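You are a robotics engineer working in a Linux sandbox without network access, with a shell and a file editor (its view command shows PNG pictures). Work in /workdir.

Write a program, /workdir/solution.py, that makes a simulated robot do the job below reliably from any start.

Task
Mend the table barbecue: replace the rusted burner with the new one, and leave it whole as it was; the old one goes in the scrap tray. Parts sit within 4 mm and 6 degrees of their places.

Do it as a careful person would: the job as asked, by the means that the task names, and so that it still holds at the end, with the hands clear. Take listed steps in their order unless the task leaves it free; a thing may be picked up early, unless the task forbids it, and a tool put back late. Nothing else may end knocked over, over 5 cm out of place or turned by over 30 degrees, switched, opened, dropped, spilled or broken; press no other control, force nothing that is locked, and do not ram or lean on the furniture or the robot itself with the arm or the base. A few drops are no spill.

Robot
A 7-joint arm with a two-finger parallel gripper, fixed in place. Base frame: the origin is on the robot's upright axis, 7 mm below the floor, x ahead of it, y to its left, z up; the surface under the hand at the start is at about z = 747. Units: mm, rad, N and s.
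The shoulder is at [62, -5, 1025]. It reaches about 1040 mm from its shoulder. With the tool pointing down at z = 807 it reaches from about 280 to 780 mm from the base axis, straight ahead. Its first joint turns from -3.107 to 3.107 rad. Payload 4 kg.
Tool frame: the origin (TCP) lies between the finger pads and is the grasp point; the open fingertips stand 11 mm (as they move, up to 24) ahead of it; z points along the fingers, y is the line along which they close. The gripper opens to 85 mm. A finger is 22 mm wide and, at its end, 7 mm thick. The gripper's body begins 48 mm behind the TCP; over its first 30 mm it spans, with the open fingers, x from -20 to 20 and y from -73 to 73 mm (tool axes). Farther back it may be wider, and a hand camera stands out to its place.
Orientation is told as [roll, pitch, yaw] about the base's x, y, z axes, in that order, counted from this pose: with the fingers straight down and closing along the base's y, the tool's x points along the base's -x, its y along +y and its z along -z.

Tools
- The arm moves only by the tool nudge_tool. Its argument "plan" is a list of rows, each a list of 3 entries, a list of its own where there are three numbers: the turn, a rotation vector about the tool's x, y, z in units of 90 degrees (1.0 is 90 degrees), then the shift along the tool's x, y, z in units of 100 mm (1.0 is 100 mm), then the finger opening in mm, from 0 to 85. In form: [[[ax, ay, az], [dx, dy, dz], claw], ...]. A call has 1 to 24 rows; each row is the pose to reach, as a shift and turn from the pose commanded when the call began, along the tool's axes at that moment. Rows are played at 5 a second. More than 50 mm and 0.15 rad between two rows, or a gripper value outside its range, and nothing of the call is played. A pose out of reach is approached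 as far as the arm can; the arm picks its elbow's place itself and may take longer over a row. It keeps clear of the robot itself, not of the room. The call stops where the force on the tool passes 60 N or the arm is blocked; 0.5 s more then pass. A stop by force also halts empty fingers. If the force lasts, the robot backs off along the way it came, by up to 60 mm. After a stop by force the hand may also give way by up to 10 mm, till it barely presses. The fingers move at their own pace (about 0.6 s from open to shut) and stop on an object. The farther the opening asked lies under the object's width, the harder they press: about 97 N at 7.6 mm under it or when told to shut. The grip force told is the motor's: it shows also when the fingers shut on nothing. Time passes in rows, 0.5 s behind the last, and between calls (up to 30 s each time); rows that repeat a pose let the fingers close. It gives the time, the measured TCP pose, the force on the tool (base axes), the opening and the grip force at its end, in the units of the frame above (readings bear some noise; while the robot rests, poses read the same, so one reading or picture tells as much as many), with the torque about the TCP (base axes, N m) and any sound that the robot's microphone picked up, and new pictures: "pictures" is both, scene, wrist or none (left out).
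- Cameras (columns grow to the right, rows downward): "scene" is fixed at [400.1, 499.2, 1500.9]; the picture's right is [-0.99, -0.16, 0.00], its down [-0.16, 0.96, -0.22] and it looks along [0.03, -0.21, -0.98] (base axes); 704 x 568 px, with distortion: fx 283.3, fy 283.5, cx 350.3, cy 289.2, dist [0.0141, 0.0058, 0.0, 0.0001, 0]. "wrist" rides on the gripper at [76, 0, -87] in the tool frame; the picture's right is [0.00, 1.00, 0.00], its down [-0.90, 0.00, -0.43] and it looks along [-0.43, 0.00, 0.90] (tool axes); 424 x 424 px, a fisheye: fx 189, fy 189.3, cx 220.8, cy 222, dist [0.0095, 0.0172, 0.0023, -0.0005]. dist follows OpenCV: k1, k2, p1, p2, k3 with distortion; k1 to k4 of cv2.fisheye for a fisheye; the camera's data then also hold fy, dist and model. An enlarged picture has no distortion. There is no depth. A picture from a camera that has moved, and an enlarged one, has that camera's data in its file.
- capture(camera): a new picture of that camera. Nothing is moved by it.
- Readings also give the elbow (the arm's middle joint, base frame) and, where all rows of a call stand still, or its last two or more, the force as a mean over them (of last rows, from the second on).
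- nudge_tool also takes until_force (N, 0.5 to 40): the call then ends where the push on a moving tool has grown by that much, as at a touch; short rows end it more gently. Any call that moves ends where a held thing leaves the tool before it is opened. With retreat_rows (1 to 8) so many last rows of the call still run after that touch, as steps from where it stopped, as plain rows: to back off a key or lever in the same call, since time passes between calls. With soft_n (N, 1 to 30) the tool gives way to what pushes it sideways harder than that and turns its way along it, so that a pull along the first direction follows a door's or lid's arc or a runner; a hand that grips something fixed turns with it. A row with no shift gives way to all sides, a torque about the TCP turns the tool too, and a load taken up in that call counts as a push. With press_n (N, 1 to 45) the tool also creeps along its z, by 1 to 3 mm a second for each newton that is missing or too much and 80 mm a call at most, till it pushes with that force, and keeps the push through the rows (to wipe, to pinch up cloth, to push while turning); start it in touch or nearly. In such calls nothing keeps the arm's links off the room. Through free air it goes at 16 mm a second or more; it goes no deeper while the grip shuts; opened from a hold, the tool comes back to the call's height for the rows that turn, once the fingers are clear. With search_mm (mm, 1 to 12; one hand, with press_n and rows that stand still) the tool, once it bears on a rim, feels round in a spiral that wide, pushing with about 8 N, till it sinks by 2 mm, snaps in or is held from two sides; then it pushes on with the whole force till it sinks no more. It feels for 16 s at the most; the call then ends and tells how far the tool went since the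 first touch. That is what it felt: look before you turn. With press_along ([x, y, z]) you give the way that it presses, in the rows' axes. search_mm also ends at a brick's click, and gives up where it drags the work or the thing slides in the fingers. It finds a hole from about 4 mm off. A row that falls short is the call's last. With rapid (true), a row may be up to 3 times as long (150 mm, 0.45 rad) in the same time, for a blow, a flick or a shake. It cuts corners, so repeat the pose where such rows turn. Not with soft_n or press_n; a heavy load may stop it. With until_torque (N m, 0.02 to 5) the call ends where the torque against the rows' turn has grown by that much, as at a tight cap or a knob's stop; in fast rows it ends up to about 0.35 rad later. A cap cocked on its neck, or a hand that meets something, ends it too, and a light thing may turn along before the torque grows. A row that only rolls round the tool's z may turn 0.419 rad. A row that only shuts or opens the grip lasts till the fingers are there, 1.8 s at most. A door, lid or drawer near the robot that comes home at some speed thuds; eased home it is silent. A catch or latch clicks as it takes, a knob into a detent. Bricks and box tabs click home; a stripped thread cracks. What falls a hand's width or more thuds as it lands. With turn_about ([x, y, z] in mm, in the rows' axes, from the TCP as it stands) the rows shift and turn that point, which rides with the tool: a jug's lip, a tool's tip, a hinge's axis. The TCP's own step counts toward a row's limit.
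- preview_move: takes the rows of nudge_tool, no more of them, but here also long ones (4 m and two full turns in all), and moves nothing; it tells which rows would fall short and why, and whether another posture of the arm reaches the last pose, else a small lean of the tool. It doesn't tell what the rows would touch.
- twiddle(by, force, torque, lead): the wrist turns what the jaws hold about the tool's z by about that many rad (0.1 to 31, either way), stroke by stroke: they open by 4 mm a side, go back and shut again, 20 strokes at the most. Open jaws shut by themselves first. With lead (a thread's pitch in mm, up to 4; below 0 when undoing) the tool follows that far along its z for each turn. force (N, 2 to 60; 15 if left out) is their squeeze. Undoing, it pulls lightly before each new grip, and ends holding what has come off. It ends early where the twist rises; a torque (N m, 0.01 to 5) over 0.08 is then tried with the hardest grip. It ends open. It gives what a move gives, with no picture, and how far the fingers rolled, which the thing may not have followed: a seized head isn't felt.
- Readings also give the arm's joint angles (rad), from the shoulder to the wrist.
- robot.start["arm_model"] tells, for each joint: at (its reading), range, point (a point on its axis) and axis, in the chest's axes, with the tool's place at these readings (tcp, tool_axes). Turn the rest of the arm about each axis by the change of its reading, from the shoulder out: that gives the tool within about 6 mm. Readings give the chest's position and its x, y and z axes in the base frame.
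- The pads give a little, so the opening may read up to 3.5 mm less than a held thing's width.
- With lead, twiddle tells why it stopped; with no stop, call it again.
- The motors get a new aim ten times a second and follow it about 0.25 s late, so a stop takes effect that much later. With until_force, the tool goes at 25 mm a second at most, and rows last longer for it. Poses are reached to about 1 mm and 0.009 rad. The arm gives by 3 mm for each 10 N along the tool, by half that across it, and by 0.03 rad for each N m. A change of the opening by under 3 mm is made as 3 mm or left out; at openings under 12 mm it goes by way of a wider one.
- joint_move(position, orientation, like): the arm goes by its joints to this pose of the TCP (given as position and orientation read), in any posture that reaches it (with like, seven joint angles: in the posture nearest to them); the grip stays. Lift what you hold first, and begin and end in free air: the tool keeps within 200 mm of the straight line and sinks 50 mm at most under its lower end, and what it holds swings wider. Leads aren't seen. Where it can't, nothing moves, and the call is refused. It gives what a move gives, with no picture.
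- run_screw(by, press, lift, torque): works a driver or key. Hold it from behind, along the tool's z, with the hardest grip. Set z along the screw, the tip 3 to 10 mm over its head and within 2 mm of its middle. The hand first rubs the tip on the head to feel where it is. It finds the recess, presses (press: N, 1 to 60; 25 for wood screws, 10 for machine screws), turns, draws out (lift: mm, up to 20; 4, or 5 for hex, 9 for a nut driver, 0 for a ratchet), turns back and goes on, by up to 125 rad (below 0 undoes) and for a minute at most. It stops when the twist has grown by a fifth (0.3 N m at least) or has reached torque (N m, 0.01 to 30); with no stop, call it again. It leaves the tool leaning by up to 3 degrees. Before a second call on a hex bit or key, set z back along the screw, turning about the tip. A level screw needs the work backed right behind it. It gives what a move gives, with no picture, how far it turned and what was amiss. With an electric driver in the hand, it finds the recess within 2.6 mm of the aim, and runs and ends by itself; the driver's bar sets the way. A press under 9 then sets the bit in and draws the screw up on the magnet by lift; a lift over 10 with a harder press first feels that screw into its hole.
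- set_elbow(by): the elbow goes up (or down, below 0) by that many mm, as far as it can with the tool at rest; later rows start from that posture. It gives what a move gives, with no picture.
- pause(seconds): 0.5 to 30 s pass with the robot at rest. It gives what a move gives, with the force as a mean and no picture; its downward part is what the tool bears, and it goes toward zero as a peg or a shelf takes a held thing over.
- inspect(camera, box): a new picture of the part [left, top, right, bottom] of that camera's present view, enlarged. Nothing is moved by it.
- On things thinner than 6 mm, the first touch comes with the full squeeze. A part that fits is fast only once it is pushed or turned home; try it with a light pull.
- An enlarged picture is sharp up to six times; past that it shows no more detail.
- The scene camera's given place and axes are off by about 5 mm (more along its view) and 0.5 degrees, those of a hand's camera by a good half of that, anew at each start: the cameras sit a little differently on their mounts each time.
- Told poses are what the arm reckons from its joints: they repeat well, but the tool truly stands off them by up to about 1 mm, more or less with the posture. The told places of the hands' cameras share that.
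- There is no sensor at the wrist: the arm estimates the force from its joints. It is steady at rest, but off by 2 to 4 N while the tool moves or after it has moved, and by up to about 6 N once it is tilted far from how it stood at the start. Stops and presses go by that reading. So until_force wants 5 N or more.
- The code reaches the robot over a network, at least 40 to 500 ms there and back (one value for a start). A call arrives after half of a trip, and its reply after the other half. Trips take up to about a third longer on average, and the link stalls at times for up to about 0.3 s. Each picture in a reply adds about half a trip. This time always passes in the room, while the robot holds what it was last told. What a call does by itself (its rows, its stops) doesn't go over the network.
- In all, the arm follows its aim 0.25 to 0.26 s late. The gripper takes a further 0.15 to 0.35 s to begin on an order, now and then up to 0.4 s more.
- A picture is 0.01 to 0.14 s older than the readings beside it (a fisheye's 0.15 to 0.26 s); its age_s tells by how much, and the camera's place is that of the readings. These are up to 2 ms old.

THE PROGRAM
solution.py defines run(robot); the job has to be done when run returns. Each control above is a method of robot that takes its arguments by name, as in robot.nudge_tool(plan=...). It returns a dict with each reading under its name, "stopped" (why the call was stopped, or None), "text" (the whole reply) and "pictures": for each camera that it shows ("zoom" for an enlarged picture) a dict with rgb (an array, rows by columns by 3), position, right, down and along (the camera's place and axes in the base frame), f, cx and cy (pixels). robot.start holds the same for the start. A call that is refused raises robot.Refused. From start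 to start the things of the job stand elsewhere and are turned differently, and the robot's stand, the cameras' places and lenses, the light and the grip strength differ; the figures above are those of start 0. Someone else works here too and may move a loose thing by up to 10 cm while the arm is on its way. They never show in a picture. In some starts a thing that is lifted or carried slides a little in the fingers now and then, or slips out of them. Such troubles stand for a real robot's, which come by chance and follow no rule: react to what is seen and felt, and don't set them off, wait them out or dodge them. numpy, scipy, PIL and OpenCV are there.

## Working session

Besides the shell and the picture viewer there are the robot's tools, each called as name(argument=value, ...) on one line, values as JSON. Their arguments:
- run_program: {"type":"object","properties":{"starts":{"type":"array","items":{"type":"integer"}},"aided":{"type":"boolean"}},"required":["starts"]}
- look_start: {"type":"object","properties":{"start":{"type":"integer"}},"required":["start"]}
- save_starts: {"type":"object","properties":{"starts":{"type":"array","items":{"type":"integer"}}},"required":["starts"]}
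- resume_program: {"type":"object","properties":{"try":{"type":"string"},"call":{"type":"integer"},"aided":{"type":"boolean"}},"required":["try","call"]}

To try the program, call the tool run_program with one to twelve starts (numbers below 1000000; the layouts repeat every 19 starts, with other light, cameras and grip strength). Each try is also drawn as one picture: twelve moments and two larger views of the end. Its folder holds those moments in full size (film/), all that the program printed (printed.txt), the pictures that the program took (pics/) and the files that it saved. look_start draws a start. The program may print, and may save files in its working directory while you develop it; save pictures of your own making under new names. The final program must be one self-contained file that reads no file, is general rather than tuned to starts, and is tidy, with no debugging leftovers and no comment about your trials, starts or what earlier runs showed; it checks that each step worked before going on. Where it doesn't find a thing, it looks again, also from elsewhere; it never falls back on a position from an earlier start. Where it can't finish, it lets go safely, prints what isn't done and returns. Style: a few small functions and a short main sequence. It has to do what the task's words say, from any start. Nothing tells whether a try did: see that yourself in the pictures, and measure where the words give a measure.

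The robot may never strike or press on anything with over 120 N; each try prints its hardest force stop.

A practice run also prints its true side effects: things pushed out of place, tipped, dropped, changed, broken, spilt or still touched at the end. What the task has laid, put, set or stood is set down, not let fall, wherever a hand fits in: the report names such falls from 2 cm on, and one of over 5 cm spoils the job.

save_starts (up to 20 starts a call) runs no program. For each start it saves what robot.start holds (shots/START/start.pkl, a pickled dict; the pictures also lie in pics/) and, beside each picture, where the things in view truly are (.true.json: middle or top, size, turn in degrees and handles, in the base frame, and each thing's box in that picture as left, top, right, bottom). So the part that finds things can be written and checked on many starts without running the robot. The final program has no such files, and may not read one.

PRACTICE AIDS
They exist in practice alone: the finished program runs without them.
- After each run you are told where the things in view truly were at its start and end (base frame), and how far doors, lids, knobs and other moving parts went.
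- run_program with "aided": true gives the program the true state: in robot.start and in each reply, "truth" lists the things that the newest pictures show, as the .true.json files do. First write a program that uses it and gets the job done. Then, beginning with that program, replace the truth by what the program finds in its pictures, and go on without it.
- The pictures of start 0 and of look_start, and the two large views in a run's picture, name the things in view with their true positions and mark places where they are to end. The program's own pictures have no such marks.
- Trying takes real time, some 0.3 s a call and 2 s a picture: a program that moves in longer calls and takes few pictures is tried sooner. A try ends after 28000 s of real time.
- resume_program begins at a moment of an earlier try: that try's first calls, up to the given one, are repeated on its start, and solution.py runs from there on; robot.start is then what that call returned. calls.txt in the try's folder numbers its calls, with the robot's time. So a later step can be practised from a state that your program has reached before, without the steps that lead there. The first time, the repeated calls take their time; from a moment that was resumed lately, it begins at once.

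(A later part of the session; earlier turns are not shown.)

View /workdir/pics/pauses_073.png

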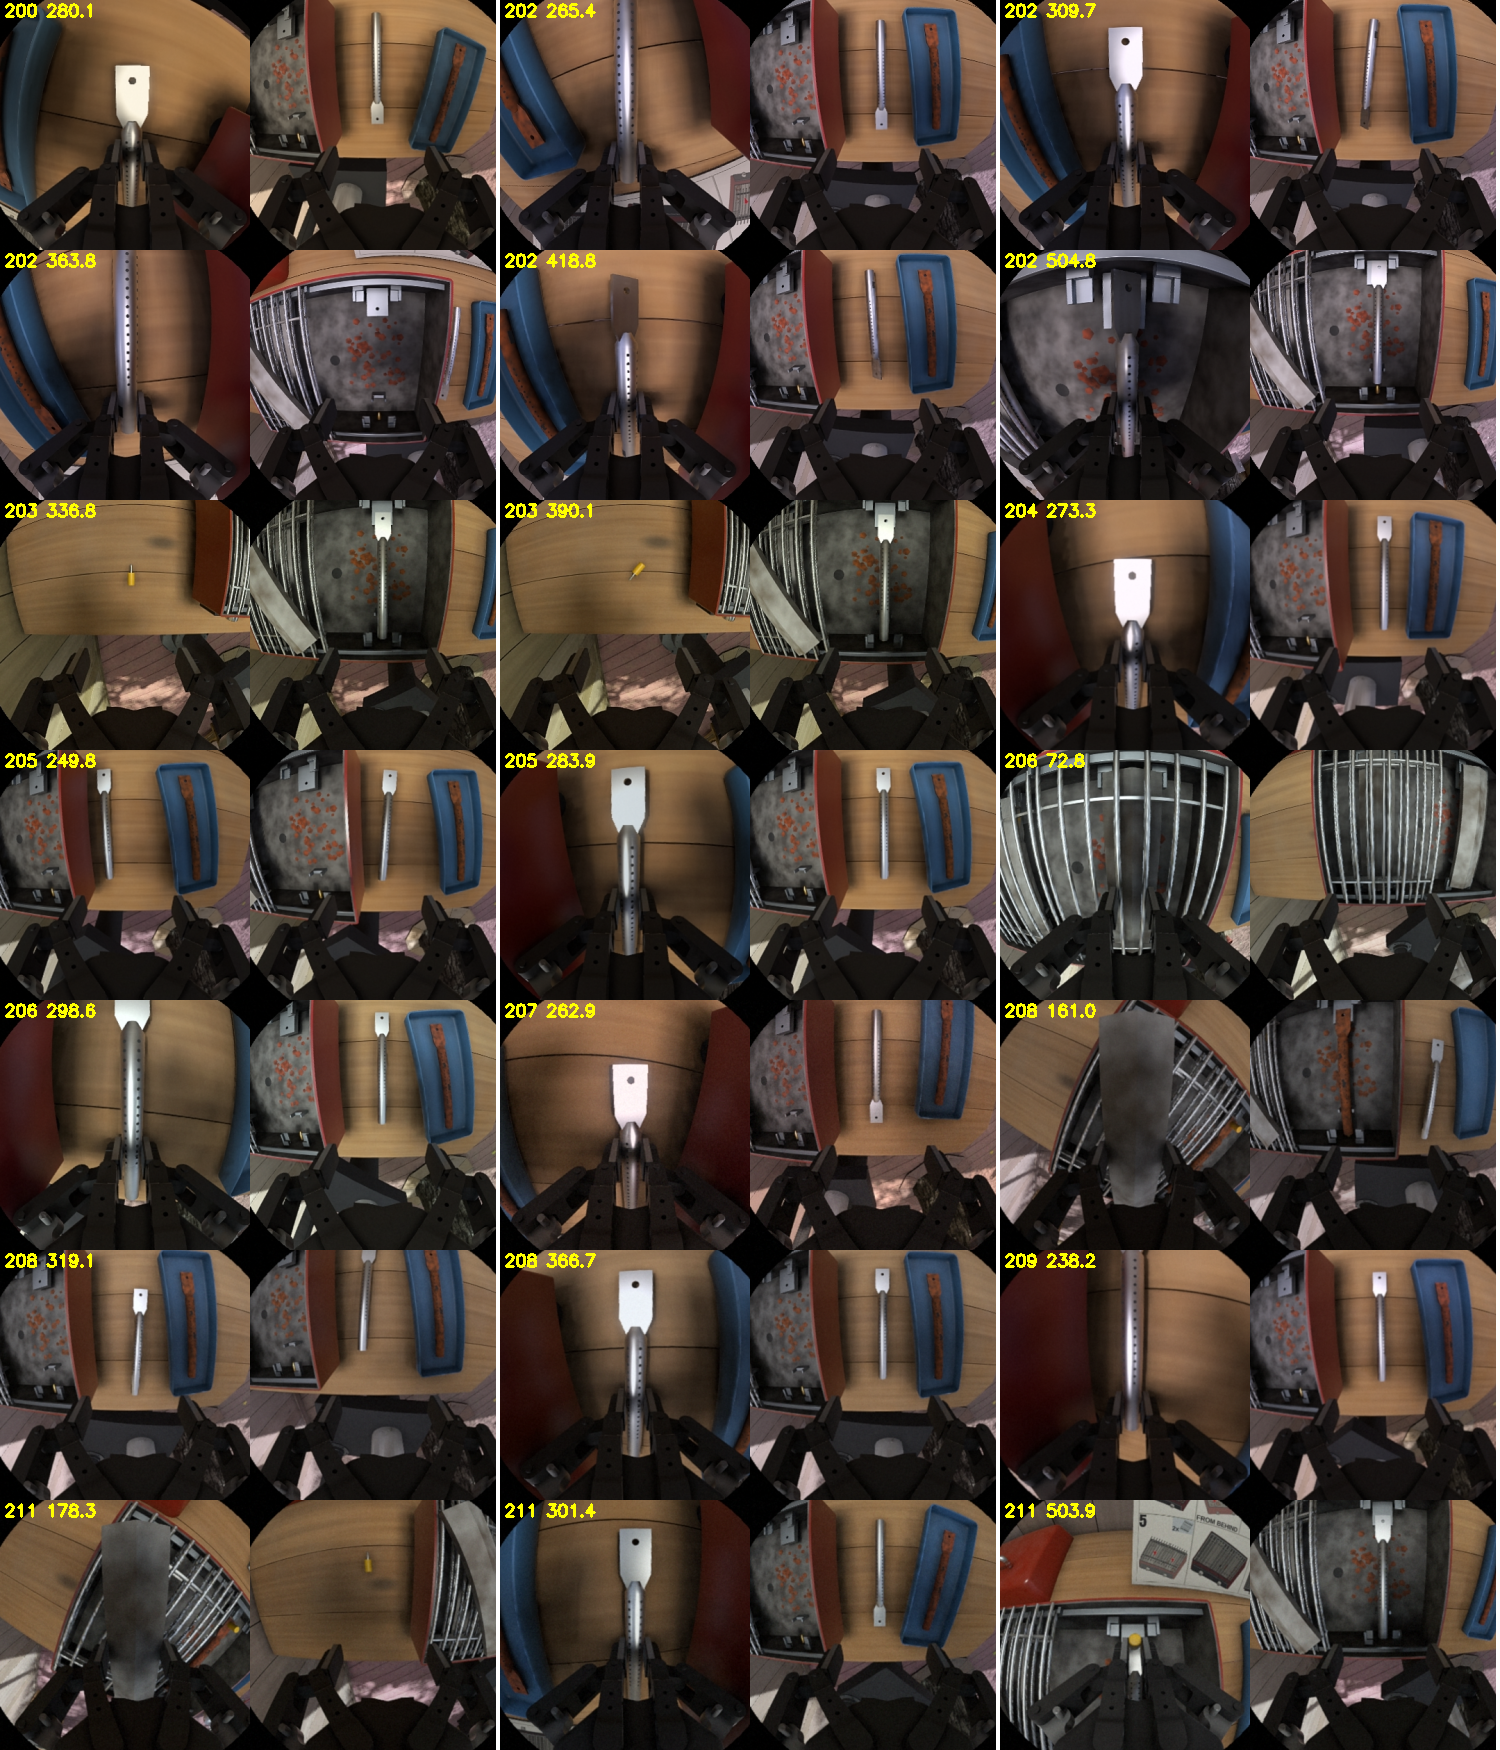

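```bash
cd /workdir && cmp solution.py dev/solution_v073.py && echo "same as tested" && wc -l solution.py && python3 -m py_compile solution.py && echo compiles; echo "--- file access / truth / leftovers:"; grep -nE "open\(|pickle|np\.load|imread|imwrite|\.save\(|truth|\.true|TODO|DEBUG|debug" solution.py; echo "--- imports"; grep -nE "^(import|from) " solution.py; echo "--- prints"; grep -n "print(" solution.py; echo "--- main"; sed -n '/^def run(/,$p' solution.py; echo "--- last run"; ls -d */*073* 2>/dev/null | head -20
```

```text
same as tested
1173 solution.py
compiles
--- file access / truth / leftovers:
--- imports
7:from collections import namedtuple
8:from itertools import product
10:import cv2
11:import numpy as np
12:from numpy.linalg import inv, norm
13:from scipy.optimize import least_squares
14:from scipy.spatial.transform import Rotation
--- prints
1171:            print(f"Stopped, as {trouble}. Not done: " + "; ".join(name for name, *_ in steps[done:]))
--- main
def run(robot):
    job = Job(robot)
    steps = [("find the barbecue", job.survey),
             ("take off the grate", job.take_off, GRATE),
             ("take out the flame tent", job.take_off, TENT),
             ("draw the pin", job.draw_pin),
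             ("put the rusted burner in the scrap tray", job.scrap),
             ("fit the new burner", job.fit, NEW),
             ("pin the burner", job.fit_pin),
             ("put the flame tent back", job.fit, TENT),
             ("put the grate back", job.fit, GRATE)]
    for done, (_, *step) in enumerate(steps):
        try:
            job.attempt(*step)
        except Stuck as trouble:
            print(f"Stopped, as {trouble}. Not done: " + "; ".join(name for name, *_ in steps[done:]))
            break
    job.arm.move(pose(Z * 80) @ job.arm.at, step=10, until_force=15)
--- last run
dev/solution_v073.py
pics/pauses_073.png
pics/pins_073.png
runs/073_start200
runs/073_start201
runs/073_start202
runs/073_start203
runs/073_start204
runs/073_start205
runs/073_start206
runs/073_start207
runs/073_start208
runs/073_start209
runs/073_start210
runs/073_start211
shots/1073
```

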